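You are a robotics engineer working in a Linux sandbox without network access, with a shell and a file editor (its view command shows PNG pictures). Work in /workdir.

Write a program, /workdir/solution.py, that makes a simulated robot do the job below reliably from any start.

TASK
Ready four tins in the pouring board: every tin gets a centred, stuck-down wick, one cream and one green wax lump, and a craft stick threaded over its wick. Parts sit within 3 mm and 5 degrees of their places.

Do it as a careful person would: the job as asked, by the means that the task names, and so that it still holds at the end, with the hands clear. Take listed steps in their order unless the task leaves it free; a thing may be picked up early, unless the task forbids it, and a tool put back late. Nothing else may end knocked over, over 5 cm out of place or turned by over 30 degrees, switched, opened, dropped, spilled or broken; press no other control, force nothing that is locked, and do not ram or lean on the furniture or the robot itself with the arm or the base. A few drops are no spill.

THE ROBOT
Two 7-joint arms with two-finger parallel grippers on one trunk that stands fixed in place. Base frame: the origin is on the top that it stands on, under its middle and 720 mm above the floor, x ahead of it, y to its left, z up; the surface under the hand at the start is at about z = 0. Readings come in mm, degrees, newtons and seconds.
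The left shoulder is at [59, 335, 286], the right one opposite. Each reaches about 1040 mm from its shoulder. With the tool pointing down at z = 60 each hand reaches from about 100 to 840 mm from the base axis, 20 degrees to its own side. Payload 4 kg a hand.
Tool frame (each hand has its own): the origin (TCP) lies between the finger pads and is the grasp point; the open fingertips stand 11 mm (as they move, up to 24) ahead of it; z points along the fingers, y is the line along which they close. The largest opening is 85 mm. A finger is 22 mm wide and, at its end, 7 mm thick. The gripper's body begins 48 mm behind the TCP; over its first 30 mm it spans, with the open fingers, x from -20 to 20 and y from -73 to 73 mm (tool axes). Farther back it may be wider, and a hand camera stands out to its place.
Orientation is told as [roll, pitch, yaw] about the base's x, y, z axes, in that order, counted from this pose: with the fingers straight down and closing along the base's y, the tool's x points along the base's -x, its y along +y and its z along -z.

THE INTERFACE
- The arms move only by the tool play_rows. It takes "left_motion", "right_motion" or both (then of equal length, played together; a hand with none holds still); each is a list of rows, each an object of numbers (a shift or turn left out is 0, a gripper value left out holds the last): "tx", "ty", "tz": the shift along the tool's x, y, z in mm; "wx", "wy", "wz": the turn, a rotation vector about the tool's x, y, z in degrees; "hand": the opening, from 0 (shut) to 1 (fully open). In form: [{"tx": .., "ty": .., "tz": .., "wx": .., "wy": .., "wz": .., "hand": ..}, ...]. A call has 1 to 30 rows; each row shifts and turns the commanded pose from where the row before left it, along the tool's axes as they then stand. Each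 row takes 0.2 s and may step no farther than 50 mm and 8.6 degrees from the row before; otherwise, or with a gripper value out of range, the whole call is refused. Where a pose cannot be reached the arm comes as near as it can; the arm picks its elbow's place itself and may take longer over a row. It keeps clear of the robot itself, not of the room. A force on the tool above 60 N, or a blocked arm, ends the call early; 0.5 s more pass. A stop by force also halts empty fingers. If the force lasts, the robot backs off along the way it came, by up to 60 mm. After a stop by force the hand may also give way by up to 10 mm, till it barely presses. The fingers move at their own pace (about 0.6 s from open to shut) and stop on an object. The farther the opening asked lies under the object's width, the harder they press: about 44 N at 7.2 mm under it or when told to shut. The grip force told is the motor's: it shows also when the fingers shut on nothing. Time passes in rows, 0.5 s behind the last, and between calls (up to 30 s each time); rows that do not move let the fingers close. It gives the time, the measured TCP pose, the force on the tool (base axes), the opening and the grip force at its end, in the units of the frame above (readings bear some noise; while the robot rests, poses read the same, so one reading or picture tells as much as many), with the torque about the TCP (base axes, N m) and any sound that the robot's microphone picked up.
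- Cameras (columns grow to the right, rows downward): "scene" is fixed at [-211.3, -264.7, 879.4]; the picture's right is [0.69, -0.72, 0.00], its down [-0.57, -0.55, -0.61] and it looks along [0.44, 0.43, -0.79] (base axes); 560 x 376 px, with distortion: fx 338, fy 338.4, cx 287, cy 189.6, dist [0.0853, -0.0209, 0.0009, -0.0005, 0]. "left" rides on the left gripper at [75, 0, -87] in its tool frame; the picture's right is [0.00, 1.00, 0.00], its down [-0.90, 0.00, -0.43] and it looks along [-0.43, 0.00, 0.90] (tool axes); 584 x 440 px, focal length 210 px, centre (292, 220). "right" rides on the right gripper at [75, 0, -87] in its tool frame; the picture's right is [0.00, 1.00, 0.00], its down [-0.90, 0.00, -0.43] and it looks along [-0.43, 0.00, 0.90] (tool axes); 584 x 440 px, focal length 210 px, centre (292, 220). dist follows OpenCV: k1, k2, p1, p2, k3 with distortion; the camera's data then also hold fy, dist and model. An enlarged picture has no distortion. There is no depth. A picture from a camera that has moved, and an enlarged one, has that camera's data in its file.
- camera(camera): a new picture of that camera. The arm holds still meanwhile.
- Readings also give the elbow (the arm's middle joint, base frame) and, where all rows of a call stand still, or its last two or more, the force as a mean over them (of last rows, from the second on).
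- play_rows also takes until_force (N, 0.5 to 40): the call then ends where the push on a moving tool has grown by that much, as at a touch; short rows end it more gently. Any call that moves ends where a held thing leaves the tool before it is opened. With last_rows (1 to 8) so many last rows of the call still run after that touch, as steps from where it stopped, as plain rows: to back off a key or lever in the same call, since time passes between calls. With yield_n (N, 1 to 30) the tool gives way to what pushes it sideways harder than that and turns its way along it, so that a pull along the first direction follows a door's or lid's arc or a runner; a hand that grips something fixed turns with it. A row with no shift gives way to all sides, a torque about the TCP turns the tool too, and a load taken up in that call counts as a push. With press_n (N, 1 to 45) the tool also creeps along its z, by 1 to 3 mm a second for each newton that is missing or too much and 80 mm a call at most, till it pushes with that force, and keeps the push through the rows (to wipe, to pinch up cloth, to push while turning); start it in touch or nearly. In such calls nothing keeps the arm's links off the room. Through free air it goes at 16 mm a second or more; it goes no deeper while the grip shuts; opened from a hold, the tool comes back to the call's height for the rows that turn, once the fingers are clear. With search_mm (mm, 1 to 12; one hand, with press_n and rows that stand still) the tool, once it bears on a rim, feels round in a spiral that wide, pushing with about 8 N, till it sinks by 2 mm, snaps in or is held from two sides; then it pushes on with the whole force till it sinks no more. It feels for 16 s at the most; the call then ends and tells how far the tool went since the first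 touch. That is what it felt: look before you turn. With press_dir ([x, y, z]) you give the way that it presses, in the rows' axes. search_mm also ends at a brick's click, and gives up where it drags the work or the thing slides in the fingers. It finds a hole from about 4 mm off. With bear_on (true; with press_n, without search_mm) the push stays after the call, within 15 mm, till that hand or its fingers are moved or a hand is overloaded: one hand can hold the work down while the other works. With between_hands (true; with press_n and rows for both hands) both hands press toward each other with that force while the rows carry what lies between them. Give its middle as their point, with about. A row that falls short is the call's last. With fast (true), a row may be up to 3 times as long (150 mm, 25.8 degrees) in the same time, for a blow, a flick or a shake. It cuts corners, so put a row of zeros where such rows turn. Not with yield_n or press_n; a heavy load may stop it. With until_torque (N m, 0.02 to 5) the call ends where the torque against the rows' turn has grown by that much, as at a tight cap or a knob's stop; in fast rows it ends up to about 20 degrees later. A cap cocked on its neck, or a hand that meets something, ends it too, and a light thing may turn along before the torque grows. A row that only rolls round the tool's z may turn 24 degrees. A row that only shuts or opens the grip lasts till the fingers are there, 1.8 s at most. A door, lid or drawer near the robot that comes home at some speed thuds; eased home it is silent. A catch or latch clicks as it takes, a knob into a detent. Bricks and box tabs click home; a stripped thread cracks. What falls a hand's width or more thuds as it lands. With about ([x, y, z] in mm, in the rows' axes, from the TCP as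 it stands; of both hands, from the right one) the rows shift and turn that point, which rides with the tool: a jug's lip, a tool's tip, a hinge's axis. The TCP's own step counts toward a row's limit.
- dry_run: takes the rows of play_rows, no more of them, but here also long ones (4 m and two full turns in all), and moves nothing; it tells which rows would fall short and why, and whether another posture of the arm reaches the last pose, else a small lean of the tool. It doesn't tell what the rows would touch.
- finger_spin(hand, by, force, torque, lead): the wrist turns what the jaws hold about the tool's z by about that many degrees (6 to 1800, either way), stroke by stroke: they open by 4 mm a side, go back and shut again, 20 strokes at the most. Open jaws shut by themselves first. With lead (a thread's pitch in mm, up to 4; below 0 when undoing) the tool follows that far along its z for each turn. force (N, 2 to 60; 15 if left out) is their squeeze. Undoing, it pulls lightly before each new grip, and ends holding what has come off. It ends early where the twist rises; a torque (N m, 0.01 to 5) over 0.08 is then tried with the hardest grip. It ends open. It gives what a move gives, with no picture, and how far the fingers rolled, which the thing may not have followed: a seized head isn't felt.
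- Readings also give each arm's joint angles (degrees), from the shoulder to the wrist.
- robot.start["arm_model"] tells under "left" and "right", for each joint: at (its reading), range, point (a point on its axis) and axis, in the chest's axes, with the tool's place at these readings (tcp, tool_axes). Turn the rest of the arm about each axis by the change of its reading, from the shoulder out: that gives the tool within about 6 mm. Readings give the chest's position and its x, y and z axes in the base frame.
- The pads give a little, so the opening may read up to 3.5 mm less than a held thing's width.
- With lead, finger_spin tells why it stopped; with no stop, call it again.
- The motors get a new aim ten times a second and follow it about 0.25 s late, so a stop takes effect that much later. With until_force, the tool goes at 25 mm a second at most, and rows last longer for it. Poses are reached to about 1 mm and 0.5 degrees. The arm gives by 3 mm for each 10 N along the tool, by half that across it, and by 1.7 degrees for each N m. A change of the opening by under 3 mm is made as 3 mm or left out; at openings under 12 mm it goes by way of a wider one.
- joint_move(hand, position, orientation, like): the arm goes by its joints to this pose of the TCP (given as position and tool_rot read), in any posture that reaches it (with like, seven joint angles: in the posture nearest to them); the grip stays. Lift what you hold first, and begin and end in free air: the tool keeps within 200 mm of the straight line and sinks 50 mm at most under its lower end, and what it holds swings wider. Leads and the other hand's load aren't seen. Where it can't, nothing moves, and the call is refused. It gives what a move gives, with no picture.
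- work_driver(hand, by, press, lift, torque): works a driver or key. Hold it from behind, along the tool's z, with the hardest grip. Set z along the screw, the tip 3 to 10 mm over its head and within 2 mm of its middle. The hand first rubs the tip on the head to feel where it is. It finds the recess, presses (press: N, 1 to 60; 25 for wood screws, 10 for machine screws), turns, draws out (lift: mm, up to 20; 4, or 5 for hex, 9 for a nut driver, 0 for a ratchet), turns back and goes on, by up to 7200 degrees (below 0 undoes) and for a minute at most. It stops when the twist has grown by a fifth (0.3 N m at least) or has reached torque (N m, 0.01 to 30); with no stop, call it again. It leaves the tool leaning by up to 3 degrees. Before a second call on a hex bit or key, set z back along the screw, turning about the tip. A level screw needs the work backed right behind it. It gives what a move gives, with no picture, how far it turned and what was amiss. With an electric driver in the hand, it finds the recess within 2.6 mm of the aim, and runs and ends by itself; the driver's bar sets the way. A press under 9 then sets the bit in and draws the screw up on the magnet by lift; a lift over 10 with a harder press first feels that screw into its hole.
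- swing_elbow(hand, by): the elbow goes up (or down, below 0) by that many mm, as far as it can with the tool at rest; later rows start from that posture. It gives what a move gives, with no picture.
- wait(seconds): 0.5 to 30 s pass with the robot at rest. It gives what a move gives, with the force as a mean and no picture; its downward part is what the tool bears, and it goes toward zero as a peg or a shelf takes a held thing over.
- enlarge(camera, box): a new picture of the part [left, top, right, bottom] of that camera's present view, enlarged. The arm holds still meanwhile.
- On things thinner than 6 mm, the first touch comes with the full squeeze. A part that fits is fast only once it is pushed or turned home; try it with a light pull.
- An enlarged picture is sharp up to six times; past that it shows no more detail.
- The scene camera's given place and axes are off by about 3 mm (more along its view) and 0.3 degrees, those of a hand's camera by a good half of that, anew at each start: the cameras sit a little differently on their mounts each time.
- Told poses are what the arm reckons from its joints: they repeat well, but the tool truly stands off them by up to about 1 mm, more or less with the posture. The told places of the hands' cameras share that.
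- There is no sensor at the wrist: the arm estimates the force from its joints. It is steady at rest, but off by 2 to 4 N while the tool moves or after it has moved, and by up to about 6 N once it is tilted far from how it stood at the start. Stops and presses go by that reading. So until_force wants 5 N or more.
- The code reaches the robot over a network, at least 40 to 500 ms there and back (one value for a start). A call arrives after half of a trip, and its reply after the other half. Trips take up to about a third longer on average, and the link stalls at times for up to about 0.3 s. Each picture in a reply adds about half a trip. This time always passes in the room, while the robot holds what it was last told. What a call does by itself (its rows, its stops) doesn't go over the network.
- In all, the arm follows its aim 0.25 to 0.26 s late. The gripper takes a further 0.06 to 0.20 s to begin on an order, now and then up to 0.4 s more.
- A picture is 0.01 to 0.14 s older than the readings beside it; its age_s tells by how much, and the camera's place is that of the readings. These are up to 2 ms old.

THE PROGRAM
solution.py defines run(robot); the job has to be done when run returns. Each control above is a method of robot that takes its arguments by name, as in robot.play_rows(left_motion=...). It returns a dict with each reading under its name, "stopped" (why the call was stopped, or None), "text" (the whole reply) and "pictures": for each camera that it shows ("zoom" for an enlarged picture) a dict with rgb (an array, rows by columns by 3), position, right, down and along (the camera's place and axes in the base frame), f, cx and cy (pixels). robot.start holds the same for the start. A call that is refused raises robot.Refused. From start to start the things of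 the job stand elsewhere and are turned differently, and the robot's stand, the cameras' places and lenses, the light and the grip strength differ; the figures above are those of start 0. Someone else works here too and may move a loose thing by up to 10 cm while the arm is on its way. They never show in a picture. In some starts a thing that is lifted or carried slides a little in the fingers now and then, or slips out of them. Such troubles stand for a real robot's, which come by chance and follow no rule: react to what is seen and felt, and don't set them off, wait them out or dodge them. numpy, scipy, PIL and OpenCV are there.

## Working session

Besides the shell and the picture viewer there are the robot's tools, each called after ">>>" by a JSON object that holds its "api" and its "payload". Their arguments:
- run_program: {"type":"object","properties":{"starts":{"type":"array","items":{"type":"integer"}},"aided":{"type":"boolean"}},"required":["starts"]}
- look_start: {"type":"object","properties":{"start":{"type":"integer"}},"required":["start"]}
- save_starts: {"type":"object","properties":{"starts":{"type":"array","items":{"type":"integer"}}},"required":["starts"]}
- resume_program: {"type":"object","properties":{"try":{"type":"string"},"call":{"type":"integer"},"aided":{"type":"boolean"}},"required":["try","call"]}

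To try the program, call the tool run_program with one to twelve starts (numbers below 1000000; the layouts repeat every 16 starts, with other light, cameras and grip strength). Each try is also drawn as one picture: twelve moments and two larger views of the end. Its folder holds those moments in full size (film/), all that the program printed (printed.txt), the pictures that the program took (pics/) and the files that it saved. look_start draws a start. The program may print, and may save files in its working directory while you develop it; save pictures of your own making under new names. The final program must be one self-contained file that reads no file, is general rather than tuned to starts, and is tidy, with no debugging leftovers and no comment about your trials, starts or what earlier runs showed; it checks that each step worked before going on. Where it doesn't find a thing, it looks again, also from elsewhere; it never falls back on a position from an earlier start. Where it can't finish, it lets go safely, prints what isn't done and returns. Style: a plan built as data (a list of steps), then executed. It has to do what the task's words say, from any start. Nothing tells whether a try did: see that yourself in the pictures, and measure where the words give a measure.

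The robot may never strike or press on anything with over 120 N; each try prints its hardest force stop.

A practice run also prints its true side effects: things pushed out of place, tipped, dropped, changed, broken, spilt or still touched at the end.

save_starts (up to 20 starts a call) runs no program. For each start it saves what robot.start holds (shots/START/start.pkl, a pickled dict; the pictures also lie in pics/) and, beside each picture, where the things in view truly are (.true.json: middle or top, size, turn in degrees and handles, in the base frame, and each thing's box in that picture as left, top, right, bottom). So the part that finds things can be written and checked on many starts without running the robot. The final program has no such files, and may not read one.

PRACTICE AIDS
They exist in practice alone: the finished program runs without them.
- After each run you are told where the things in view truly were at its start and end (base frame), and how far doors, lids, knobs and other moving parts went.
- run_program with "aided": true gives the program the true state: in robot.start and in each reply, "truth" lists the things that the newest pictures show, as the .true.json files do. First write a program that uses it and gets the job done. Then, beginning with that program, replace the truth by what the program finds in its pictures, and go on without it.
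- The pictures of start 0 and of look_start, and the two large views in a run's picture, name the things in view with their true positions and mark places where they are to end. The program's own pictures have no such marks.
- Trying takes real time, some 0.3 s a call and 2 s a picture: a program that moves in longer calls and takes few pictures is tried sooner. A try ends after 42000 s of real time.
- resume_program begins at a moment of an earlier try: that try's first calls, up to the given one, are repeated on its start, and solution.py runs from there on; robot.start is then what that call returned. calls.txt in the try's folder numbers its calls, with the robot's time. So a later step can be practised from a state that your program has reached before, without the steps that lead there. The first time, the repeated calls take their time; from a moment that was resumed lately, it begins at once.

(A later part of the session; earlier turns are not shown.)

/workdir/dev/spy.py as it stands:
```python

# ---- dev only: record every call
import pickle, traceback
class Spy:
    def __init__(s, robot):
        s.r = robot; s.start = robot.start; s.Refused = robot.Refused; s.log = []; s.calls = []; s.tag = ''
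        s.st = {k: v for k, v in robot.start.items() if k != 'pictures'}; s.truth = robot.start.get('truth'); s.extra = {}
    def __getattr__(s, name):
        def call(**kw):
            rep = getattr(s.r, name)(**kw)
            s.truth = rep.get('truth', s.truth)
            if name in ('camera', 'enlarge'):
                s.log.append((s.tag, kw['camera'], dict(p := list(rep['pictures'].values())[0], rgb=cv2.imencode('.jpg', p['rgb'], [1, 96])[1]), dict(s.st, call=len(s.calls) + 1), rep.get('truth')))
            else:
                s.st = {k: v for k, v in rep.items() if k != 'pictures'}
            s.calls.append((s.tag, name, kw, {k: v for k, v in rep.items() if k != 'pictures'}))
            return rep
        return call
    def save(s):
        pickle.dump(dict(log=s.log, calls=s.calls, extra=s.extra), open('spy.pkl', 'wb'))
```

```bash
cd /workdir && cat dev/stalk.py && cat dev/onboard.py && cat build.sh
```

```text
exec(open('/workdir/dev/load.py').read())
from multiprocessing import Pool
def one(a):
    r,lo,hi=a;d=load(r);V=views(d,[i for i,l in enumerate(d['log']) if lo<l[3]['call']<hi and abs(l[2]['position'][2]-219)<3]);out=[]
    for v in V:
        b=[t for t in v.truth if t['name']=='pouring board'][0];B=pose(*b['centre'][:2],0,b['yaw']);seat=min((B@pose(s) for s in SLOTS),key=lambda s:apart(s,v.pose))
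        T=[t for t in v.truth if 'footed' in t['name']]
        placed=[Thing(WICK,pose(*t['centre'][:2],11)) for t in T if t['tilt']<3 and 43<t['centre'][2]<46]
        F=sorted([t for t in stalks(v,seat) if not covers(v,t,placed)],key=lambda t:-t.support);s=f"{r[-3:]} {v.st['call']} n{len(F)}"
        if F:
            w=min((u for u in V if apart(u.pose,v.pose)>40),key=lambda u:apart(u.pose,F[0].pose));t=triangulate(F[0],[v,w])
            u=min(T,key=lambda u:length(u['centre']-t.middle),default=None)
            s+=f" {F[0].support:.2f}->{t.support:.2f} {np.int32(t.middle)} {TILTED_WICKS.index(t.kind)*5} vis{w.shows(t.cloud).mean():.1f} true {u and (u['centre'],u['tilt'])}"
        out.append((s,cv2.resize(overlay(v,F[:1]),None,fx=.45,fy=.45,interpolation=cv2.INTER_AREA)))
    return out
if __name__=='__main__':
    R=sum(Pool(4).map(one,[('057_start247',206,232),('052_start229',281,300),('052_start233',257,275),('052_start225',444,458),('053_start225',250,270)]),[])
    print('\n'.join(s for s,_ in R));save([im for _,im in R],W=1860)
PATIENCE=45
def before(job,spy,log,plan):
    global LAST
    seed=int(spy.start['pictures']['scene']['rgb'].astype(int).sum());rng=np.random.default_rng(seed)
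    b=[t for t in spy.start['truth'] if t['name']=='pouring board'][0]
    layout=[-15,-30,48,174,30,31,-79,-37,-95,-90,-86,-5,-175,-18,-57,-55].index(b['yaw'])
    kinds,LAST=WHAT[layout%len(WHAT)];done=set();N={v:k for k,v in NAMES.items()};old=Job.come_over
    def come_over(self,arm,handling,slot,grip):
        if self.holder and self.held.kind in kinds and (self.held.kind,slot) not in done and (self.held.kind,slot) not in globals().get('SPARE',()):
            kind=self.held.kind;done.add((kind,slot))
            ap=self.way_in(arm,handling,slot,grip);self.look_into(arm,slot,ap.start);a=arm.aim;tw=twist_of(inverse(a)@ap.start)
            s=rng.uniform(-.5,1.2);w=HANDLING[kind].open_to;trail=arm.trail
            arm.load_width=0
            with suppress(Trouble):
                if 0<s<1: arm.move((a@twisted(tw*max(0,s-.3)),12),(a@twisted(tw*min(1,s+.1)),10,w))
                elif s>=1: arm.move((ap.start,15))
            trail=arm.trail
            with suppress(Trouble): arm.grip(w)
            p=arm.tool[:3,3];arm.move((raised(a,10),15));arm.camera.close_up(carry(self.board.pose,[(SLOTS[slot]+x,y,20) for x in(-75,75) for y in(-75,75)]))
            B=inverse(self.board.pose)
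            T=[(np.int32(np.round(carry(B,t['centre'])-(SLOTS[slot],0,0))).tolist(),t['tilt']) for t in spy.truth if t['name']==N[kind] and length((t['centre']-p)[:2])<150 and not any(length(o.middle-t['centre'])<5 for o in self.room.things)]
            arm.trail=trail
            log('DROP',kind.name,slot,round(s,2),T);raise Dropped('injected')
        return old(self,arm,handling,slot,grip)
    Job.come_over=come_over
#!/bin/sh
# ./build.sh -> clean solution.py ; ./build.sh dev/x.py -> with spy and dev run()
cd /workdir
if [ $# -eq 0 ]; then cat src/*.py | grep -v "#dev$" > solution.py; else cat src/*.py dev/spy.py "$@" > solution.py; fi
python3 -m py_compile solution.py
```

```bash
cd /workdir && cat src/00_head.py src/10_geometry.py src/30_arm.py src/40_view.py
```

```text
"""Ready four candle tins in the pouring board.

Lengths are in mm, angles in degrees and forces in N. A pose is a 4 x 4 matrix in
the base frame. A thing's own frame has its origin in the middle of its underside.
"""
import itertools
from collections import Counter, namedtuple
from contextlib import suppress
from dataclasses import dataclass, replace
from functools import partial

import cv2
import numpy as np
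from scipy.ndimage import binary_fill_holes
from scipy.sparse.csgraph import dijkstra
from scipy.spatial.transform import Rotation


class Trouble(Exception):
    """A step did not work out."""


# ------------------------------------------------------------------ geometry

def spin(axis, degrees):
    """Rotations about x, y or z (0, 1, 2) for an array of angles."""
    angle = np.radians(degrees)
    i, j = (axis + 1) % 3, (axis + 2) % 3
    matrix = np.zeros(np.shape(angle) + (3, 3))
    matrix[..., axis, axis] = 1
    matrix[..., i, i] = matrix[..., j, j] = np.cos(angle)
    matrix[..., j, i] = np.sin(angle)
    matrix[..., i, j] = -np.sin(angle)
    return matrix


def frame(rotation, origin):
    matrix = np.eye(4)
    matrix[:3, :3], matrix[:3, 3] = rotation, origin
    return matrix


def pose(x=0.0, y=0.0, z=0.0, yaw=0.0, pitch=0.0, roll=0.0):
    return frame(spin(2, yaw) @ spin(1, pitch) @ spin(0, roll), (x, y, z))


def twisted(twist):
    """The pose for a shift and a rotation vector, given as six numbers."""
    return frame(cv2.Rodrigues(np.radians(twist[3:]))[0], twist[:3])


def twist_of(matrix):
    turn = Rotation.from_matrix(matrix[:3, :3]).as_rotvec(degrees=True)
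    return np.concatenate([matrix[:3, 3], turn])


def inverse(matrix):
    return frame(matrix[:3, :3].T, -matrix[:3, :3].T @ matrix[:3, 3])


def carry(matrix, points):
    """Points of a frame, told in the frame in which that one is given."""
    return np.asarray(points, float) @ matrix[:3, :3].T + matrix[:3, 3]


def raised(matrix, height):
    return pose(z=height) @ matrix


def heading(matrix):
    return np.degrees(np.arctan2(matrix[1, 0], matrix[0, 0]))


def lean(matrix):
    """The angle between a frame's z axis and the plumb line."""
    return np.degrees(np.arccos(min(1.0, abs(matrix[2, 2]))))


def wrapped(angle, period=360.0):
    return (angle + period / 2) % period - period / 2


def apart(first, second):
    """The distance between two poses, seen from above."""
    return float(np.hypot(*(first[:2, 3] - second[:2, 3])))


def length(vectors):
    return np.linalg.norm(vectors, axis=-1)


def unit(vectors):
    return vectors / np.maximum(length(vectors), 1e-9)[..., None]


# An upright obstacle: a rectangle grown by a radius, whose -x face may lean back.
Block = namedtuple("Block", "x y yaw half_x half_y radius top slope", defaults=[0.0])


def block_gaps(spheres, blocks):
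    """For sets of spheres (..., n, 4), the least distance to any of the blocks."""
    x, y, yaw, half_x, half_y, radius, top, slope = np.array(blocks, float).T
    dx, dy, z = spheres[..., :1] - x, spheres[..., 1:2] - y, spheres[..., 2:3]
    cos, sin = np.cos(np.radians(yaw)), np.sin(np.radians(yaw))
    along = dx * cos + dy * sin
    out_x = np.maximum(along - half_x, (slope * z - along - half_x) / np.hypot(1, slope))
    out_y = np.abs(dy * cos - dx * sin) - half_y

    def joined(a, b):
        return np.where((a > 0) & (b > 0), np.hypot(a, b), np.maximum(a, b))

    gaps = joined(joined(out_x, out_y) - radius, z - top) - spheres[..., 3:]
    return gaps.min(axis=(-1, -2))


def sphere_gaps(spheres, others):
    """For sets of spheres (..., n, 4), the least distance to any of the others (m, 4)."""
    gaps = length(spheres[..., None, :3] - others[:, :3]) - spheres[..., 3:] - others[:, 3]
    return gaps.min(axis=(-1, -2))


# ------------------------------------------------------------------ moving an arm

class Dropped(Trouble):
    """What the hand held has left it."""


class Refusal(Trouble):
    """The robot did not take a call."""


class NoWay(Trouble):
    """An arm cannot get to a posture."""


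class Arm:
    """One arm with its gripper and camera. All that it does keeps clear of the room."""

    def __init__(self, link, room, side):
        self.link, self.room, self.side = link, room, side
        self.linkage = Linkage(side)
        self.partner = None
        self.rest = self.joints
        self.aim = self.tool
        self.trail, self.visited = [self.tool[:3, 3]] * 2, []
        self.load, self.load_width = np.zeros((0, 4)), 0.0
        self.camera = Camera(self)
        self.random = np.random.default_rng(0)

    def reading(self, name):
        return np.array(self.link.latest[f"{self.side}_{name}"], float)

    @property
    def tool(self):
        roll, pitch, yaw = self.reading("tool_rot")
        return pose(*self.reading("position"), yaw, pitch, roll) @ TOLD_ZERO

    @property
    def joints(self):
        return self.reading("joint angles")

    @property
    def opening(self):
        return float(np.clip(self.reading("opening"), 0, WIDEST))

    @property
    def resting(self):
        return length((self.tool - self.linkage.tool(self.rest))[:3, 3]) < 15

    def spans(self, width):
        """Whether the fingers stand far enough apart for a thing of that width."""
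        return self.opening >= max(width - 4.5, 0.6 * width)

    def body(self, joints=None):
        joints = self.joints if joints is None else joints
        return self.linkage.spheres(joints[None], hand_spheres(self.opening))[0]

    def clearance(self, joints, hand, other_arm, ignore=()):
        """For each posture, the least distance from the arm to anything."""
        spheres = self.linkage.spheres(joints, hand)
        over_table = (spheres[..., 2] - 1.15 * spheres[..., 3]).min(axis=-1) + 4
        return np.minimum.reduce([block_gaps(spheres, self.room.blocks(ignore)), over_table,
                                  sphere_gaps(spheres, SHOULDER_BALLS),
                                  sphere_gaps(spheres[:, -23:], other_arm[-23:]) - 20])

    def posture_for(self, tools, opening, ignore=(), margin=2.0, beat=np.inf):
        """The cost and the best posture from which straight moves lead through these poses."""
        options = np.stack([self.linkage.postures(tool) for tool in tools], axis=1)
        sweep = np.abs(options - options[:, :1]).max(axis=(1, 2))
        costs = awkwardness(options).max(axis=1) + 0.15 * np.abs(options[:, 0] - self.joints).max(1)
        for index in np.argsort(costs)[:3]:
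            if sweep[index] < 75 and costs[index] < beat:
                gap = self.clearance(path_through(options[index], 3.0), hand_spheres(opening),
                                     self.partner.body(self.partner.rest), ignore).min()
                if gap > margin:
                    return costs[index] + 4 * max(0, 15 - gap), options[index, 0]
        return np.inf, None

    def stations(self, joints):
        """Postures by which the arm may leave or reach this one: lifted, or tucked in."""
        tool, rolls = self.linkage.tool(joints), joints[2:3]
        inward = unit((self.linkage.shoulder - tool[:3, 3]) * [1, 1, 0])
        lifted = [self.linkage.postures(pose(*inward * back) @ raised(tool, up), rolls)
                  [int(joints[5] < 0)] for up in (50, 130, 250) for back in (0, up, -up)]
        tucked = [np.array([swing, dip, 0, bend, 0, wrist, roll])
                  for swing in (joints[0], joints[0] / 2, joints[0] / 4 - 45)
                  for dip, bend, wrist in ((-7, 87, 100), (-25, 90, 115)) for roll in (joints[6], 0)]
        return [posture for posture in lifted if np.isfinite(posture).all()] + tucked

    def route(self, goal):
        """Postures that lead clear of everything from the present one to the goal."""
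        stations = np.array(self.stations(self.joints) + self.stations(goal) + self.visited[-10:])
        scattered = self.random.normal(self.random.choice(stations, 120), 30).clip(JOINT_LOW, JOINT_HIGH)
        route = (self.route_over(stations, goal, 25)
                 or self.route_over(np.vstack([stations, scattered]), goal, 15))
        if not route:
            raise NoWay(f"the {self.side} arm has no clear way")
        self.visited += route[1:]
        return route

    def route_over(self, stations, goal, margin):
        """The shortest way over some of the stations that keeps a margin, as far as its ends allow."""
        hand, other_arm = np.vstack([self.load, hand_spheres(self.opening)]), self.partner.body()
        ends = np.array([self.joints, goal])
        slack = self.clearance(ends, hand, other_arm) - 1

        def clear(postures):
            from_ends = length(self.linkage.chain(postures)[2][:, None] - self.linkage.chain(ends)[2])
            needed = np.minimum(margin, (slack + 0.1 * from_ends).min(axis=1))
            return self.clearance(postures, hand, other_arm) >= needed

        nodes = np.vstack([ends, stations[clear(stations)]])
        costs = 10 + length((nodes[:, None] - nodes) * [1, 1, 1, 1, 1, 1, 0.3])
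        for _ in range(1000):
            _, following = dijkstra(costs, indices=1, return_predecessors=True)
            if following[0] < 0:
                break
            chain = [0]
            while chain[-1] != 1:
                leg = [chain[-1], following[chain[-1]]]
                if not clear(path_through(nodes[leg], 3.0)).all():
                    costs[leg, leg[::-1]] = 0
                    break
                chain.append(leg[1])
            else:
                return list(nodes[chain])
        return []

    def travel(self, tool, posture):
        """Go through free air to a pose, once the other arm has gone to its rest."""
        self.partner.retire()
        self.follow_route(tool, posture)

    def retire(self):
        if not self.resting:
            self.rest[6] = np.clip(self.joints[6], -140, 140)
            self.follow_route(self.linkage.tool(self.rest), self.rest)

    def follow_route(self, tool, posture):
        route = self.route(posture)
        stops = [stop for leg in zip(route, route[1:]) for stop in self.short_legs(*leg)]
        for joints in stops[:-1]:
            self.joint_move(self.linkage.tool(joints), joints)
        self.joint_move(tool, posture)

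    def short_legs(self, start, end):
        """Cut a joint move into legs on which the tool keeps near the straight line."""
        tcp = self.linkage.chain(np.linspace(start, end, 9))[2]
        bulge = length(tcp - np.linspace(tcp[0], tcp[-1], 9)).max()
        if bulge < 130 and tcp[:, 2].min() > min(tcp[0, 2], tcp[-1, 2]) - 35:
            return [end]
        middle = (start + end) / 2
        return self.short_legs(start, middle) + self.short_legs(middle, end)

    def joint_move(self, tool, posture, halvings=2):
        """Go by the joints; parts of the way that are refused, as near the robot, go by rows."""
        turn = Rotation.from_matrix((tool @ TOLD_ZERO)[:3, :3]).as_euler("xyz", degrees=True)
        try:
            self.command("joint_move", tool, hand=self.side, position=tool[:3, 3].tolist(),
                         orientation=turn.tolist(), like=posture.tolist())
        except Refusal:
            middle = (self.joints + posture) / 2
            if halvings:
                self.joint_move(self.linkage.tool(middle), middle, halvings - 1)
                self.joint_move(tool, posture, halvings - 1)
            else:
                self.move((self.linkage.tool(middle), 15), (tool, 15))

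    def command(self, name, aim, **arguments):
        """Make a call that moves the arm. Tells whether it ended at a touch that was asked for."""
        stopped = self.link.call(name, **arguments)["stopped"]
        self.aim = self.tool if stopped else aim
        self.trail = [self.trail[-1], self.tool[:3, 3]]
        if not self.spans(self.load_width) or "left the tool" in (stopped or ""):
            raise Dropped("it slipped out of the fingers")
        if stopped and "until_force" not in arguments:
            raise Trouble(f"the {self.side} arm was stopped: {stopped}")
        if not stopped and length((self.tool - aim)[:3, 3]) > 15 + length(self.reading("contact_force")):
            self.aim = self.tool
            raise Trouble(f"the {self.side} arm fell short")
        return bool(stopped)

    def move(self, *legs, **options):
        """Play straight legs, each a pose and the step per row, and perhaps an opening."""
        rows, aims = [], [self.aim]
        for goal, step, *opening in legs:
            start = aims[-1]
            twist = twist_of(inverse(start) @ goal)
            count = int(max(length(twist[:3]) / step, length(twist[3:]) / 7) + 0.999) or 1
            for share in np.arange(1, count + 1) / count:
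                aims.append(start @ twisted(twist * share))
                values = twist_of(inverse(aims[-2]) @ aims[-1]).tolist()
                values += [float(width) / WIDEST for width in opening]
                rows.append(dict(zip(("tx", "ty", "tz", "wx", "wy", "wz", "hand"), values)))
        for first in range(0, len(rows), 30):
            motion = {f"{self.side}_motion": rows[first:first + 30]}
            if self.command("play_rows", aims[min(first + 30, len(rows))], **motion, **options):
                return True
        return False

    def grip(self, opening):
        self.move((self.aim, 1, opening))

    def bearing(self, tool, force):
        """The aim at which the arm, as it gives, bears straight down on something at a tool pose."""
        push = np.array([0.0, 0.0, -force])
        levers = tool[:3, 3] - [self.linkage.shoulder, self.linkage.chain(self.joints)[0]]
        give = JOINT_GIVE * np.cross(np.cross(levers, push), levers).sum(axis=0) + TOOL_GIVE * push
        return pose(*give) @ tool

    def touch(self, depth, force=6.0, step=1.0):
        """Go straight down till something is felt. Tells whether it was."""
        return self.move((raised(self.aim, -depth), step), until_force=force)


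def path_through(postures, step):
    """Postures along straight lines in joint space, at most a step of degrees apart."""
    legs = [np.linspace(a, b, int(np.abs(b - a).max() / step) + 1, endpoint=False)
            for a, b in zip(postures, postures[1:])]
    return np.vstack(legs + [postures[-1:]])


class Link:
    """The line to the robot; keeps the latest readings."""

    def __init__(self, robot):
        self.robot = robot
        self.latest = dict(robot.start)

    def call(self, name, **arguments):
        try:
            reply = getattr(self.robot, name)(**arguments)
        except self.robot.Refused as refusal:
            raise Refusal(f"{name} was refused: {refusal}") from refusal
        self.latest.update(reply)
        return reply


# ------------------------------------------------------------------ pictures

PICTURE_SIZE = np.array([584.0, 440.0])
FOCAL = 209.5
MOUNT_SPREAD = np.array([1.2, 1.2, 2.5, 0.17, 0.17, 0.17])
CARD_HEIGHT, CARD_SLOPE = 280.0, 0.53


def tones(rgb):
    """Per pixel, as logarithms: red and blue against green, and green against its surroundings."""
    red, green, blue = np.moveaxis(np.log(cv2.GaussianBlur(rgb + np.float32(4), (0, 0), 0.8)), 2, 0)
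    return np.dstack([red - green, blue - green, green - cv2.blur(green, (91, 91))])


def sample(image, pixels):
    pixels = pixels.astype(np.float32)
    return cv2.remap(image, pixels[..., 0], pixels[..., 1], cv2.INTER_LINEAR,
                     borderMode=cv2.BORDER_REPLICATE)


class View:
    """A picture with the place of the camera that took it."""

    def __init__(self, picture, camera, robot_spheres):
        self.camera = camera
        self.raw = tones(picture["rgb"])
        self.lit = picture["rgb"][..., 1] > 28
        self.images = {}
        axes = np.column_stack([picture["right"], picture["down"], picture["along"]])
        self.told = frame(Rotation.from_matrix(axes).as_matrix(), picture["position"])
        self.focal = picture["f"]
        self.centre = np.array([picture["cx"], picture["cy"]]) - 0.5
        self.open = self.past(robot_spheres)

    @property
    def pose(self):
        return self.told @ twisted(self.camera.mount_error)

    @property
    def tone(self):
        return self.raw - self.camera.table_tone

    def image(self, measure):
        """The picture as some measure of its tones."""
        if measure not in self.images:
            self.images[measure] = measure(self.tone)
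        return self.images[measure]

    def past(self, spheres):
        """A coarse mask of the pixels whose rays miss the spheres."""
        grid = np.dstack(np.meshgrid(*[np.arange(1.5, size, 4) for size in PICTURE_SIZE]))
        rays = unit(np.dstack([(grid - self.centre) / self.focal, np.ones(grid.shape[:2])]))
        centres, radii = carry(inverse(self.pose), spheres[:, :3]), 1.12 * spheres[:, 3] + 1.8
        outside = length(centres) > radii + 10
        grazing = np.sqrt(length(centres[outside]) ** 2 - radii[outside] ** 2)
        return np.all(rays @ centres[outside].T < grazing, axis=2)

    def pixels(self, points, seat=None):
        local = carry(inverse(self.pose if seat is None else self.told @ seat), points)
        return self.centre + self.focal * local[..., :2] / np.maximum(local[..., 2:], 1.0)

    def scale(self, point):
        """Pixels per mm near a point."""
        return self.focal / max(carry(inverse(self.pose), point)[2], 1.0)

    def at_level(self, at, level):
        """A pose, moved along its line of sight to a height."""
        towards_eye = (self.pose - at)[:3, 3]
        return pose(*towards_eye * (level - at[2, 3]) / towards_eye[2]) @ at

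    def shows(self, points):
        """Which points lie in the picture and are not hidden by the robot."""
        pixels = self.pixels(points)
        inside = np.clip(pixels, 2, PICTURE_SIZE - 3)
        cells = (inside // 4).astype(int)
        return np.all(inside == pixels, axis=-1) & self.open[cells[..., 1], cells[..., 0]]

    def from_above(self, mask, cells):
        """A mask over the picture, laid out on a grid of points, and which of these are seen."""
        seen = self.shows(cells)
        return sample(mask.astype(np.float32), self.pixels(cells)) * seen, seen

    def table_mask(self):
        red, blue, _ = np.moveaxis(self.tone, 2, 0)
        mask = (np.abs(red) < 0.08) & (np.abs(red + blue + 0.04) < 0.13) & self.lit
        return cv2.medianBlur(mask.astype(np.uint8), 5)


class Camera:
    """A hand's camera, with what has been learnt about its colours and its seat."""

    def __init__(self, arm):
        self.arm = arm
        self.table_tone = np.zeros(3, np.float32)
        self.mount_error = np.zeros(6)
        self.calibrated = False

    def take(self, box=None):
        arm = self.arm
        if box is None:
            picture = arm.link.call("camera", camera=arm.side)["pictures"][arm.side]
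        else:
            picture = arm.link.call("enlarge", camera=arm.side, box=box)["pictures"]["zoom"]
        return View(picture, self, np.vstack([arm.body(), arm.partner.body()]))

    def close_up(self, points, border=8.0):
        """An enlarged picture of some points, with a border of so many mm."""
        local = carry(inverse(self.arm.tool @ CAMERA_MOUNT), points)
        depth = np.maximum(local[:, 2:], 20)
        pixels = PICTURE_SIZE / 2 + FOCAL * local[:, :2] / depth
        low = (pixels - border * FOCAL / depth).min(axis=0).clip(0, PICTURE_SIZE)
        high = (pixels + border * FOCAL / depth).max(axis=0).clip(0, PICTURE_SIZE)
        half = PICTURE_SIZE / 2 * np.clip(max((high - low) / PICTURE_SIZE), 1 / 6, 1)
        if half[0] > 0.47 * PICTURE_SIZE[0]:
            return self.take()
        middle = np.clip((low + high) / 2, half, PICTURE_SIZE - half)
        return self.take([*(middle - half).tolist(), *(middle + half).tolist()])

    def learn_table_tone(self, views):
        """The table top is the commonest greenish colour in sight."""
        seen = np.vstack([view.raw[1::4, 1::4][view.open & view.lit[1::4, 1::4]] for view in views])
        seen = seen[(seen[:, 0] < 0.0) & (seen[:, 0] + seen[:, 1] < -0.18)]
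        if len(seen) < 500:
            raise Trouble("the table is not in sight")
        self.table_tone[:2] = np.median(seen, axis=0)[:2]


def grid_of(origin, half_x, half_y, cell, height=0.0):
    """Points (rows along x, columns along y) that cover a rectangle round a pose."""
    xs, ys = np.arange(-half_x, half_x + 1e-6, cell), np.arange(-half_y, half_y + 1e-6, cell)
    points = carry(origin, np.stack(np.meshgrid(xs, ys, [0.0], indexing="ij"), axis=-1)[:, :, 0])
    points[..., 2] = height
    return points


def bare_table(views, cells):
    """Which of the points show as bare table in any of the views."""
    return np.any([view.from_above(view.table_mask(), cells)[0] > 0.5 for view in views], axis=0)


def map_table(views):
    """The table's frame (x towards the wall behind it), its half sizes, and the walls and card."""
    cell = 5.0
    cells = grid_of(pose(400, 100), 1000, 1300, cell)
    bare = cv2.morphologyEx(bare_table(views, cells).astype(np.uint8), cv2.MORPH_OPEN,
                            cv2.getStructuringElement(cv2.MORPH_ELLIPSE, (9, 9)))
    _, labels, stats, _ = cv2.connectedComponentsWithStats(bare)
    top = (labels == 1 + np.argmax(stats[1:, cv2.CC_STAT_AREA])).astype(np.uint8)
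    border = np.vstack(cv2.findContours(top, cv2.RETR_EXTERNAL, cv2.CHAIN_APPROX_NONE)[0])
    border = cells[border[:, 0, 1], border[:, 0, 0]]

    def straightness(yaw):
        across = np.sort(border @ spin(2, yaw)[:, :2], axis=0).T
        return sum((np.searchsorted(row, row + cell) - np.arange(len(row))).sum() for row in across)

    yaw = max(np.arange(-45.1, 45, 0.25), key=straightness)
    yaw = min((yaw, wrapped(yaw + 90, 180)), key=lambda turn: np.ptp(border @ spin(2, turn)[:, 0]))
    (front, right), (back, left) = np.percentile(border @ spin(2, yaw)[:, :2], [2, 98], axis=0)
    table = pose(yaw=yaw) @ pose((front + back) / 2, (right + left) / 2)
    half_x, half_y = (back - front) / 2, (left - right) / 2

    def block(x, y, *rest):
        return Block(*carry(table, (x, y, 0))[:2], yaw, *rest)

    fixtures = [block(half_x + 490, 0, 500, 3000, 0, 3000),
                block(0, half_y + 490, 3000, 500, 0, 3000)]
    bare = bare_table(views, grid_of(table, half_x, half_y, cell))[:-10]
    bare = cv2.morphologyEx(bare.astype(np.uint8), cv2.MORPH_OPEN, np.ones((3, 3), np.uint8))
    covered = (np.argmax(bare[::-1], axis=0) + 10.5) * cell
    ends = np.flatnonzero(np.diff(np.r_[0, covered > 130, 0])).reshape(-1, 2)
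    for first, last in ends[np.diff(ends)[:, 0] * cell > 200]:
        deep = np.percentile(covered[first:last], 35) + 6
        fixtures.append(block(half_x - deep / 2, (first + last - 1) / 2 * cell - half_y,
                              deep / 2, (last - first) / 2 * cell + 10, 0, CARD_HEIGHT, CARD_SLOPE))
    return table, (half_x, half_y), fixtures
```

```bash
cd /workdir && cat src/50_things.py
```

```text
# ------------------------------------------------------------------ the things and their looks

def ring(radius, heights, half_x=0.0, half_y=0.0):
    """Points round a rectangle grown by a radius, at each of some heights."""
    angles = np.radians(np.arange(2.5, 360, 5))
    cos, sin = np.cos(angles), np.sin(angles)
    return np.vstack([np.column_stack([radius * cos + half_x * np.sign(cos),
                                       radius * sin + half_y * np.sign(sin), 0 * cos + z])
                      for z in heights])


def rounded_cube(half, height, radius):
    layers = [ring(radius * np.cos(a), [radius * (1 - np.sin(a)), height - radius * (1 - np.sin(a))],
                   half - radius, half - radius) for a in np.radians([0, 30, 60, 90])]
    return np.vstack(layers)[1::3]


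def lighter(tone):
    return 1.5 * tone[..., 2]


def less_red(tone):
    return -2.5 * tone[..., 0]


def redder(tone):
    return 3.3 * tone[..., 0]


def less_yellow(tone):
    return 1.5 * tone[..., 1].clip(-0.8, 0.0)


def less_silver(tone):
    return 3.5 * np.hypot(tone[..., 0] - 0.15, (tone[..., 1] - 0.15).clip(-0.8, 0))


def less_grey(tone):
    return 4.0 * np.hypot(tone[..., 0] - 0.17, (tone[..., 1] + 0.05).clip(-0.7))


def less_cream(tone):
    return 5.0 * np.hypot(tone[..., 0] - 0.18, 0.5 * tone[..., 1]) - 0.5 * tone[..., 2]


def less_pale_wood(tone):
    return 2.0 * np.hypot(tone[..., 0] - 0.24, tone[..., 1] + 0.1) - tone[..., 2]


def less_orange(tone):
    return 1.5 * (tone[..., 2] - tone[..., 0])


def paler(tone):
    return 1.5 * (tone[..., 1] + tone[..., 2])


def duller(tone):
    return -paler(tone)


def between(lowest, highest):
    return lambda tone: cv2.inRange(tone, np.array(lowest, float), np.array(highest, float)) > 0


def golden(tone):
    return binary_fill_holes((tone[..., 0] > -0.1) & (tone[..., 1] < -0.52))


def grey(tone):
    """Grey patches that are wider than the blur between two other colours."""
    return cv2.morphologyEx(less_grey(tone), cv2.MORPH_CLOSE, np.ones((3, 3))) < 0.42


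def thin_and_pale(tone):
    return (cv2.morphologyEx(paler(tone), cv2.MORPH_TOPHAT, np.ones((7, 7))) > 0.2) & (tone[..., 0] < 0.3)


@dataclass(eq=False, repr=False)
class Kind:
    """A kind of thing and how it looks."""
    name: str
    count: int
    footprint: tuple    # half length, half width and the radius by which both are grown
    height: float
    period: float       # the turn after which it looks the same; 0 if it is round
    rests_at: tuple     # heights of what it may stand on, the usual one first
    mask: object        # tells from a picture's tones which pixels may show it
    parts: list         # convex clouds, each with a measure that rises outwards at its outline
    proof: float        # the share of its outline that has to be seen
    righted: tuple = ()  # of a toppled form: the form that it had before, and that one's frame

    @property
    def turns_to_try(self):
        return {90: (0, 30, 60), 360: (0, 180)}.get(self.period, (0,))

    @property
    def like_turns(self):
        return range(0, 360, self.period or 15)

    @property
    def as_made(self):
        """The form that stands the right way up."""
        return self.righted[0].as_made if self.righted else self

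    def toppled(self, old_frame, footprint, height, period, parts=None, **looks):
        """The form in which it lies when its top has tipped over towards x."""
        return replace(self, footprint=footprint, height=height, period=period, rests_at=(0, 5),
                       parts=[(carry(old_frame, cloud), change) for cloud, change in parts or self.parts],
                       righted=(self, old_frame), **looks)


LUMP_CLOUD = rounded_cube(8.05, 17.2, 2.4)
RIM = (ring(28.45, [31.5, 40]), less_yellow)
MOUTH = (ring(26.75, [40]), less_orange)
RECESS = (ring(31, [17]), paler)
FOOT = (ring(7.55, [0.8]), less_silver)
STALK = (np.vstack([ring(1.33, [8, 65.6]), ring(0.7, [66.8])]), less_grey)
BOARD = Kind("board", 1, (160, 45, 0), 17, 180, (0,), between((0.26, -0.5, -0.35), (0.55, -0.1, 2)),
             [(ring(0, [0, 17], 160, 45.1)[::18], less_red)], 0.72)
TIN = Kind("tin", 4, (0, 0, 29.5), 40, 0, (0,), golden,
           [(np.vstack([ring(28.9, [0]), ring(29.6, [31]), RIM[0]]), less_yellow)], 0.5)
WICK = Kind("wick", 4, (0, 0, 7.5), 67, 0, (4, 0), between((0.03, -0.15, -0.6), (0.3, 0.35, 2)),
            [FOOT, STALK], 0.62)
CREAM = Kind("cream lump", 4, (7, 7, 1), 17, 90, (0, 6), between((0.03, -0.15, 0.12), (0.3, 0.35, 2)),
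             [(LUMP_CLOUD, less_cream)], 0.82)
GREEN = Kind("green lump", 4, (7, 7, 1), 17, 90, (0, 6), between((-9, -9, -9), (-0.15, -0.15, 2)),
             [(LUMP_CLOUD, redder)], 0.6)
STICK = Kind("stick", 4, (48, 0, 9), 2, 180, (14, 0), between((0.04, -0.27, 0.0), (0.34, 0.2, 2)),
             [(ring(9.1, [1.8], 47.8), less_pale_wood), (ring(2.4, [1.8]), lighter)], 0.8)
KINDS = (TIN, STICK, WICK, GREEN, CREAM)
LYING_TIN = TIN.toppled(pose(-20, 0, 29.5, pitch=90), (12, 21.5, 8), 59, 360)
UPTURNED_TIN = LYING_TIN.toppled(pose(-29.5, 0, 20, pitch=90), TIN.footprint, 40, 0)
LYING_WICK = WICK.toppled(pose(-33.4, 0, 7.5, pitch=95.4), (31, 0, 2), 8, 360,
                          [(STALK[0], duller), *2 * [(ring(7.5, [0, 1]), less_cream)]],
                          mask=thin_and_pale, proof=0.7)
LEANING_WICK = WICK.toppled(pose(-12, 0, 5.7, pitch=50), (26, 0, 2), 49, 360, [STALK])  # against a tin's rim
LYING_LUMPS = [kind.toppled(pose(-8.6, 0, 8.05, pitch=90), kind.footprint, 16, 180) for kind in (GREEN, CREAM)]
FORMS = (*KINDS, LYING_TIN, LYING_WICK, *LYING_LUMPS)  # those that the eye can tell apart
STALK_LENGTH = 59.0
SLOTS = (-114.0, -38.0, 38.0, 114.0)
RECESS_FLOOR, TIN_FLOOR, TIN_RIM = 8.0, 11.0, 48.0
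LUMP_RADIUS = 16.2


def tilted_form(angle):
    """The stalk of a wick that leans by an angle. It is stood up or laid down, whichever is nearer."""
    half, height = STALK_LENGTH / 2 * np.sin(np.radians(angle)), STALK_LENGTH * np.cos(np.radians(angle)) + 3
    stalk = pose(z=height / 2, pitch=angle) @ pose(z=STALK_LENGTH / 2 - WICK.height)
    form = WICK.toppled(stalk, (half, 0, 1.5), height, 360, [STALK], mask=grey)
    return replace(form, righted=(LYING_WICK, stalk @ inverse(LYING_WICK.righted[1]))) if angle > 45 else form


TILTED_WICKS = [tilted_form(angle) for angle in range(0, 95, 5)]


@dataclass(eq=False, repr=False)
class Thing:
    kind: Kind
    pose: np.ndarray
    support: float = 1.0
    slot: int = None
    askew: bool = False
    hemmed_in: bool = False

    @property
    def cloud(self):
        return carry(self.pose, np.vstack([points for points, _ in self.kind.parts]))

    @property
    def middle(self):
        return carry(self.pose, (0, 0, self.kind.height / 2))

    @property
    def upright(self):
        """The pose it would have if it did not lean."""
        return pose(*self.middle - (0, 0, self.kind.height / 2), heading(self.pose))

    def leaning_poses(self):
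        """Poses with about this middle, in which one side rests on something higher."""
        half, tilt = pose(z=self.kind.height / 2), 22 if self.kind.period == 90 else 8
        middle = raised(self.upright, 2) @ half
        return [middle @ pose(yaw=yaw + side, pitch=tilt) @ pose(yaw=-side) @ inverse(half)
                for yaw in self.kind.turns_to_try for side in (0, 90, 180, 270)]

    def block(self):
        return Block(*self.middle[:2], heading(self.pose), *self.kind.footprint,
                     self.middle[2] + self.kind.height / 2)

    def is_near(self, at):
        *halves, radius = self.kind.footprint
        beyond = np.abs(inverse(self.upright) @ at)[:2, 3] - halves
        return length(beyond.clip(0)) < 6 + 1.2 * radius

    def seen_at(self, at):
        """Take over a pose, in that of its like forms which is nearest to the old one."""
        turn = heading(self.pose) - heading(at)
        self.pose = at @ pose(yaw=turn - wrapped(turn, self.kind.period or 1e-6))


def outline(view, at, cloud):
    """Points of a convex cloud that lie along its outline in a view, with the outward normals."""
    pixels = view.pixels(carry(at, cloud))
    hull = cv2.convexHull(pixels.astype(np.float32), returnPoints=False)[:, 0]
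    following = np.roll(hull, -1)
    sides = pixels[following] - pixels[hull]
    run = np.cumsum(length(sides) + 1e-9)
    count = int(np.clip(run[-1] / 1.5, 4, 240))
    stops = (np.arange(count) + 0.5) * run[-1] / count
    side = np.searchsorted(run, stops)
    left = ((run[side] - stops) / (length(sides)[side] + 1e-9))[:, None]
    points = cloud[hull[side]] * left + cloud[following[side]] * (1 - left)
    return points, unit(sides[side][:, ::-1] * [1, -1])


def nearest_edges(image, pixels, normals, reach):
    """Along each normal, the place where the image rises most steeply, and by how much."""
    offsets = np.arange(-np.ceil(reach) - 2, np.ceil(reach) + 2.1, 0.5)
    profiles = sample(image, pixels[:, None] + offsets[:, None] * normals[:, None])
    rise, offsets = profiles[:, 6:] - profiles[:, :-6], offsets[4:-4]
    before, here, after = rise[:, :-2], rise[:, 1:-1], rise[:, 2:]
    peaks = np.where((here >= before) & (here > after), here, 0).clip(0)
    best = np.arange(len(pixels)), np.argmax(np.sqrt(peaks) / (1 + (offsets / reach) ** 2), axis=1)
    curve = np.maximum(2 * here[best] - before[best] - after[best], 1e-6)
    offset = offsets[best[1]] + np.clip(0.25 * (after[best] - before[best]) / curve, -0.5, 0.5)
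    return pixels + offset[:, None] * normals, peaks[best]


def fit(parts, guess, views, freedom, reach=5.0, swell=0.25, camera=None, slack=1.5):
    """Lay the parts' outlines on the edges in the views.

    freedom tells how far each of the pose's six numbers may be off. Blur may make an outline
    look a little swollen. With a camera, its seat is fitted too. Gives the pose and the share
    of the outline in sight that lies on an edge.
    """
    spread = np.r_[freedom, swell, MOUNT_SPREAD if camera else []] + 1e-4
    state = np.r_[np.zeros(7), camera.mount_error if camera else []]
    steps = 0.01 * np.eye(len(state))[spread > 1e-3]
    support = 0.0

    def misses(values, matches):
        at, seat = guess @ twisted(values[:6]), twisted(values[7:]) if camera else None
        return values[6] + np.concatenate([
            np.sum((view.pixels(carry(at, points), seat) - edges) * normals, axis=1)
            for view, points, normals, edges in matches])

    for share in (1, 0.6, 0.3, 0.1, 0):
        at = guess @ twisted(state[:6])
        matches, widths, in_sight = [], [], 0
        for view, (cloud, change) in itertools.product(views, parts):
            points, normals = outline(view, at, cloud)
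            seen = view.shows(carry(at, points))
            if seen.any():
                points, normals = points[seen], normals[seen]
                width = max(3.0, max(1.0, share * reach) * view.scale(carry(at, points[0])))
                expected = view.pixels(carry(at, points)) + state[6] * normals
                edges, rise = nearest_edges(view.image(change), expected, normals, width)
                clear = rise > 0.15
                matches.append((view, points[clear], normals[clear], edges[clear]))
                widths += [width / 3] * clear.sum()
                in_sight += len(points)
        if len(widths) < 10:
            return guess, 0.0
        for _ in range(4):
            miss = misses(state, matches)
            slopes = steps.T @ [misses(state + step, matches) - miss for step in steps] / 0.01 ** 2
            weighted = slopes * 0.5 / (1 + (miss / widths) ** 2) ** 2
            state -= np.linalg.solve(weighted @ slopes.T + np.diag(spread ** -2),
                                     weighted @ miss + state / spread ** 2)
            state[6] = np.clip(state[6], -2, 2)
        support = np.sum(np.abs(misses(state, matches)) / widths < slack) / in_sight
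        if camera:
            camera.mount_error = state[7:].copy()
    return guess @ twisted(state[:6]), support


def fit_level(parts, guess, view, turn=0.0, reach=5.0):
    """Fit something that stands level at a known height, whatever size it seems to have."""
    at, support = fit(parts, guess, [view], (6, 6, 4, 0, 0, turn), reach)
    ray = carry(at, parts[0][0].mean(axis=0)) - view.pose[:3, 3]
    return pose(*ray * (guess - at)[2, 3] / ray[2]) @ at, support


def stencil(kind, yaw, cell):
    """A filter that answers to a kind's footprint with a border of another colour round it."""
    half_x, half_y, radius = kind.footprint
    size = cell * np.ceil((np.hypot(half_x, half_y) + radius + 12) / cell)
    x, y, _ = np.moveaxis(np.abs(grid_of(pose(yaw=-yaw), size, size, cell)), 2, 0)
    out = np.hypot((x - half_x).clip(0), (y - half_y).clip(0)) - radius
    inside, border = out <= 0, (out > 5) & (out < 12)
    ends = border & (y < radius)
    weights = inside / inside.sum() - border / border.sum()
    return np.float32(weights - 1.3 * ends / ends.sum() if kind is LYING_WICK else weights)


def likely_places(kind, view, around, span, allowed):
    """Poses near a point where a view shows a patch with a kind's colour and footprint."""
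    half_x, half_y, radius = kind.footprint
    cell, rest = 2.0 + half_x // 48, kind.rests_at[0]
    cells = grid_of(pose(*around[:2]), span + half_x, span + half_x, cell,
                    rest + (0 if kind is WICK else 0.7 * kind.height))
    patch, seen = view.from_above(kind.mask(view.tone), cells)
    if patch.sum() * cell ** 2 < (half_x + radius) * (half_y + radius):
        return
    if kind is BOARD:
        patch = (1 + patch - view.from_above(view.table_mask(), cells)[0]) / 2
    yaws = np.arange(0, 180, 5) if kind.period >= 180 else [0]
    scores = np.array([cv2.filter2D(patch, -1, stencil(kind, yaw, cell),
                                    borderType=cv2.BORDER_REPLICATE) for yaw in yaws])
    best = scores.max(axis=0) * seen
    likely = best > 0.3
    if likely.any():
        best[likely] *= allowed(cells[likely])
    for _ in range(3 * kind.count):
        index = np.unravel_index(np.argmax(best), best.shape)
        if best[index] <= 0.3:
            return
        at = pose(*cells[index][:2], rest, yaws[np.argmax(scores[:, index[0], index[1]])])
        yield at
        beyond = np.abs(carry(inverse(at), cells)[..., :2]) - (half_x, half_y)
        best[beyond.max(axis=-1) < 1.5 * radius + 4] = 0


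def best_fit(kind, guesses, views, freedom, reach=5.0):
    """The thing that fits best; of guesses that do about as well, the earlier one counts."""
    best = None
    for guess in guesses:
        thing = Thing(kind, *fit(kind.parts, guess, views, freedom, reach))
        if best is None or thing.support > best.support + 0.07:
            best = thing
        if best.support > 0.93:
            break
    return best


def identify(thing, views):
    """Tell which way up a thing lies, by the form that fits close views most snugly."""
    def trial(form, shift, yaw):
        at, support = fit(form.parts, thing.upright @ pose(shift, yaw=yaw), views,
                          (4, 4, 3, 0, 0, 15 * bool(form.period)), slack=0.6)
        in_sight = views[0].shows(Thing(form, at).cloud).mean()
        return support * in_sight + 0.1 * (form is thing.kind and yaw == 0), form, at

    trials = [trial(form, shift, yaw) for form in FORMS if form.name == thing.kind.name
              for shift in ((0, -7, 7, -14, 14) if thing.kind is form is LYING_WICK else [0])
              for yaw in range(0, form.period or 1, 90 if thing.kind.period else 30)]
    support, form, at = max(trials, key=lambda result: result[0])
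    thing.trials = sorted(round(100 * t[0]) for t in trials)[-2:]  #dev
    if support > 0.5 and (form.righted or thing.kind.righted):
        thing.kind, thing.pose = form, at


def covers(view, thing, others):
    """Whether a thing shows in a view just where one of its like among the others does."""
    return any(length(view.pixels(other.middle) - view.pixels(thing.middle)) < 18 * view.scale(thing.middle)
               for other in others if other.kind.name == thing.kind.name)


def portrait(camera, thing):
    return camera.close_up(thing.cloud, 18 if thing.kind is LYING_WICK else 8)


def spot(kind, view, around, span, allowed, known, levels=()):
    """The things of a kind that a view shows near a point, at allowed or at known places."""
    trials = [[view.at_level(at, level) @ pose(yaw=turn)
               for level in dict.fromkeys(kind.rests_at + levels) for turn in kind.turns_to_try]
              for at in likely_places(kind, view, around, span, allowed)]
    trials += [[thing.pose] for thing in known if length((thing.middle - around)[:2]) < span]
    found = []
    for guesses in trials:
        if not any(thing.is_near(guesses[0]) for thing in found):
            thing = best_fit(kind, guesses, [view], (8, 8, 0.3, 0, 0, 20 if kind.period else 0),
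                             4 + kind.footprint[2] / 4 + kind.footprint[0] / 25)
            if thing.support > kind.proof and view.shows(thing.cloud).mean() > 0.7:
                found.append(thing)
    return found


def strays(kind, view, seat):
    """Things that a view from straight above shows in a slot, beside it, or leaning against it."""
    def near_slot(points):
        x, y, _ = np.abs(carry(inverse(seat), points)).T
        return (x < 50) & (y < 48 + kind.footprint[0])

    lies = [(BOARD.height, 0)] + [(TIN_RIM, 0), (12, 14), (12, -14), (27, 30), (27, -30)] * (kind is STICK)
    trials = [(kind, [view.at_level(at, level) @ pose(pitch=slope) for level, slope in lies])
              for at in likely_places(kind, view, seat[:3, 3], 75, near_slot)]
    if kind in (WICK, CREAM, GREEN):
        form, radius = (LEANING_WICK, 0) if kind is WICK else (kind, LUMP_RADIUS)
        trials += [(form, [seat @ pose(yaw=yaw) @ pose(radius, aside, TIN_FLOOR)])
                   for yaw in range(0, 360, 15) for aside in ((0, -7, 7) if kind is WICK else [0])]
    found = [best_fit(form, [at @ pose(yaw=turn) for at in poses for turn in form.turns_to_try], [view],
                      (8, 8, 3, 0, 4 * (form is STICK), 20 * bool(form.period))) for form, poses in trials]
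    return [thing for thing in found
            if thing.support > (0.5 if kind is TIN else 0.65) and near_slot(thing.middle)]


def stalks(view, seat):
    """Fallen wicks that a view shows near a slot. One view does not tell how high their ends are."""
    found = [best_fit(form, [at], [view], (8, 8, 3, 0, 15, 15)) for form in TILTED_WICKS[6::4]
             for at in likely_places(form, view, seat[:3, 3], 75, lambda points: True)]
    return [thing for thing in found if thing.support > 0.7 and view.shows(thing.cloud).all()]


def stalk_ends(wick):
    return wick.cloud.reshape(3, -1, 3).mean(axis=1)[::2]


def wick_between(ends, support=0.0):
    low, high = sorted(ends, key=lambda end: end[2])
    x, y, z = unit(high - low)
    form = TILTED_WICKS[round(np.degrees(np.arccos(z)) / 5)]
    return Thing(form, pose(*(low + high - (0, 0, form.height)) / 2, np.degrees(np.arctan2(y, x))), support)


def triangulate(wick, views):
    """How a wick that the first view shows lies in space."""
    rays = [[views[0].at_level(pose(*end), level)[:3, 3] for level in range(2, 80, 12)]
            for end in stalk_ends(wick)]
    pairs = sorted(itertools.product(*rays), key=lambda ends: abs(length(ends[1] - ends[0]) - STALK_LENGTH))
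    best = max((best_fit(guess.kind, [guess.pose], views, (6, 6, 6, 0, 15, 15))
                for guess in map(wick_between, pairs[:30])), key=lambda thing: thing.support)
    return wick_between(stalk_ends(best), best.support)
```

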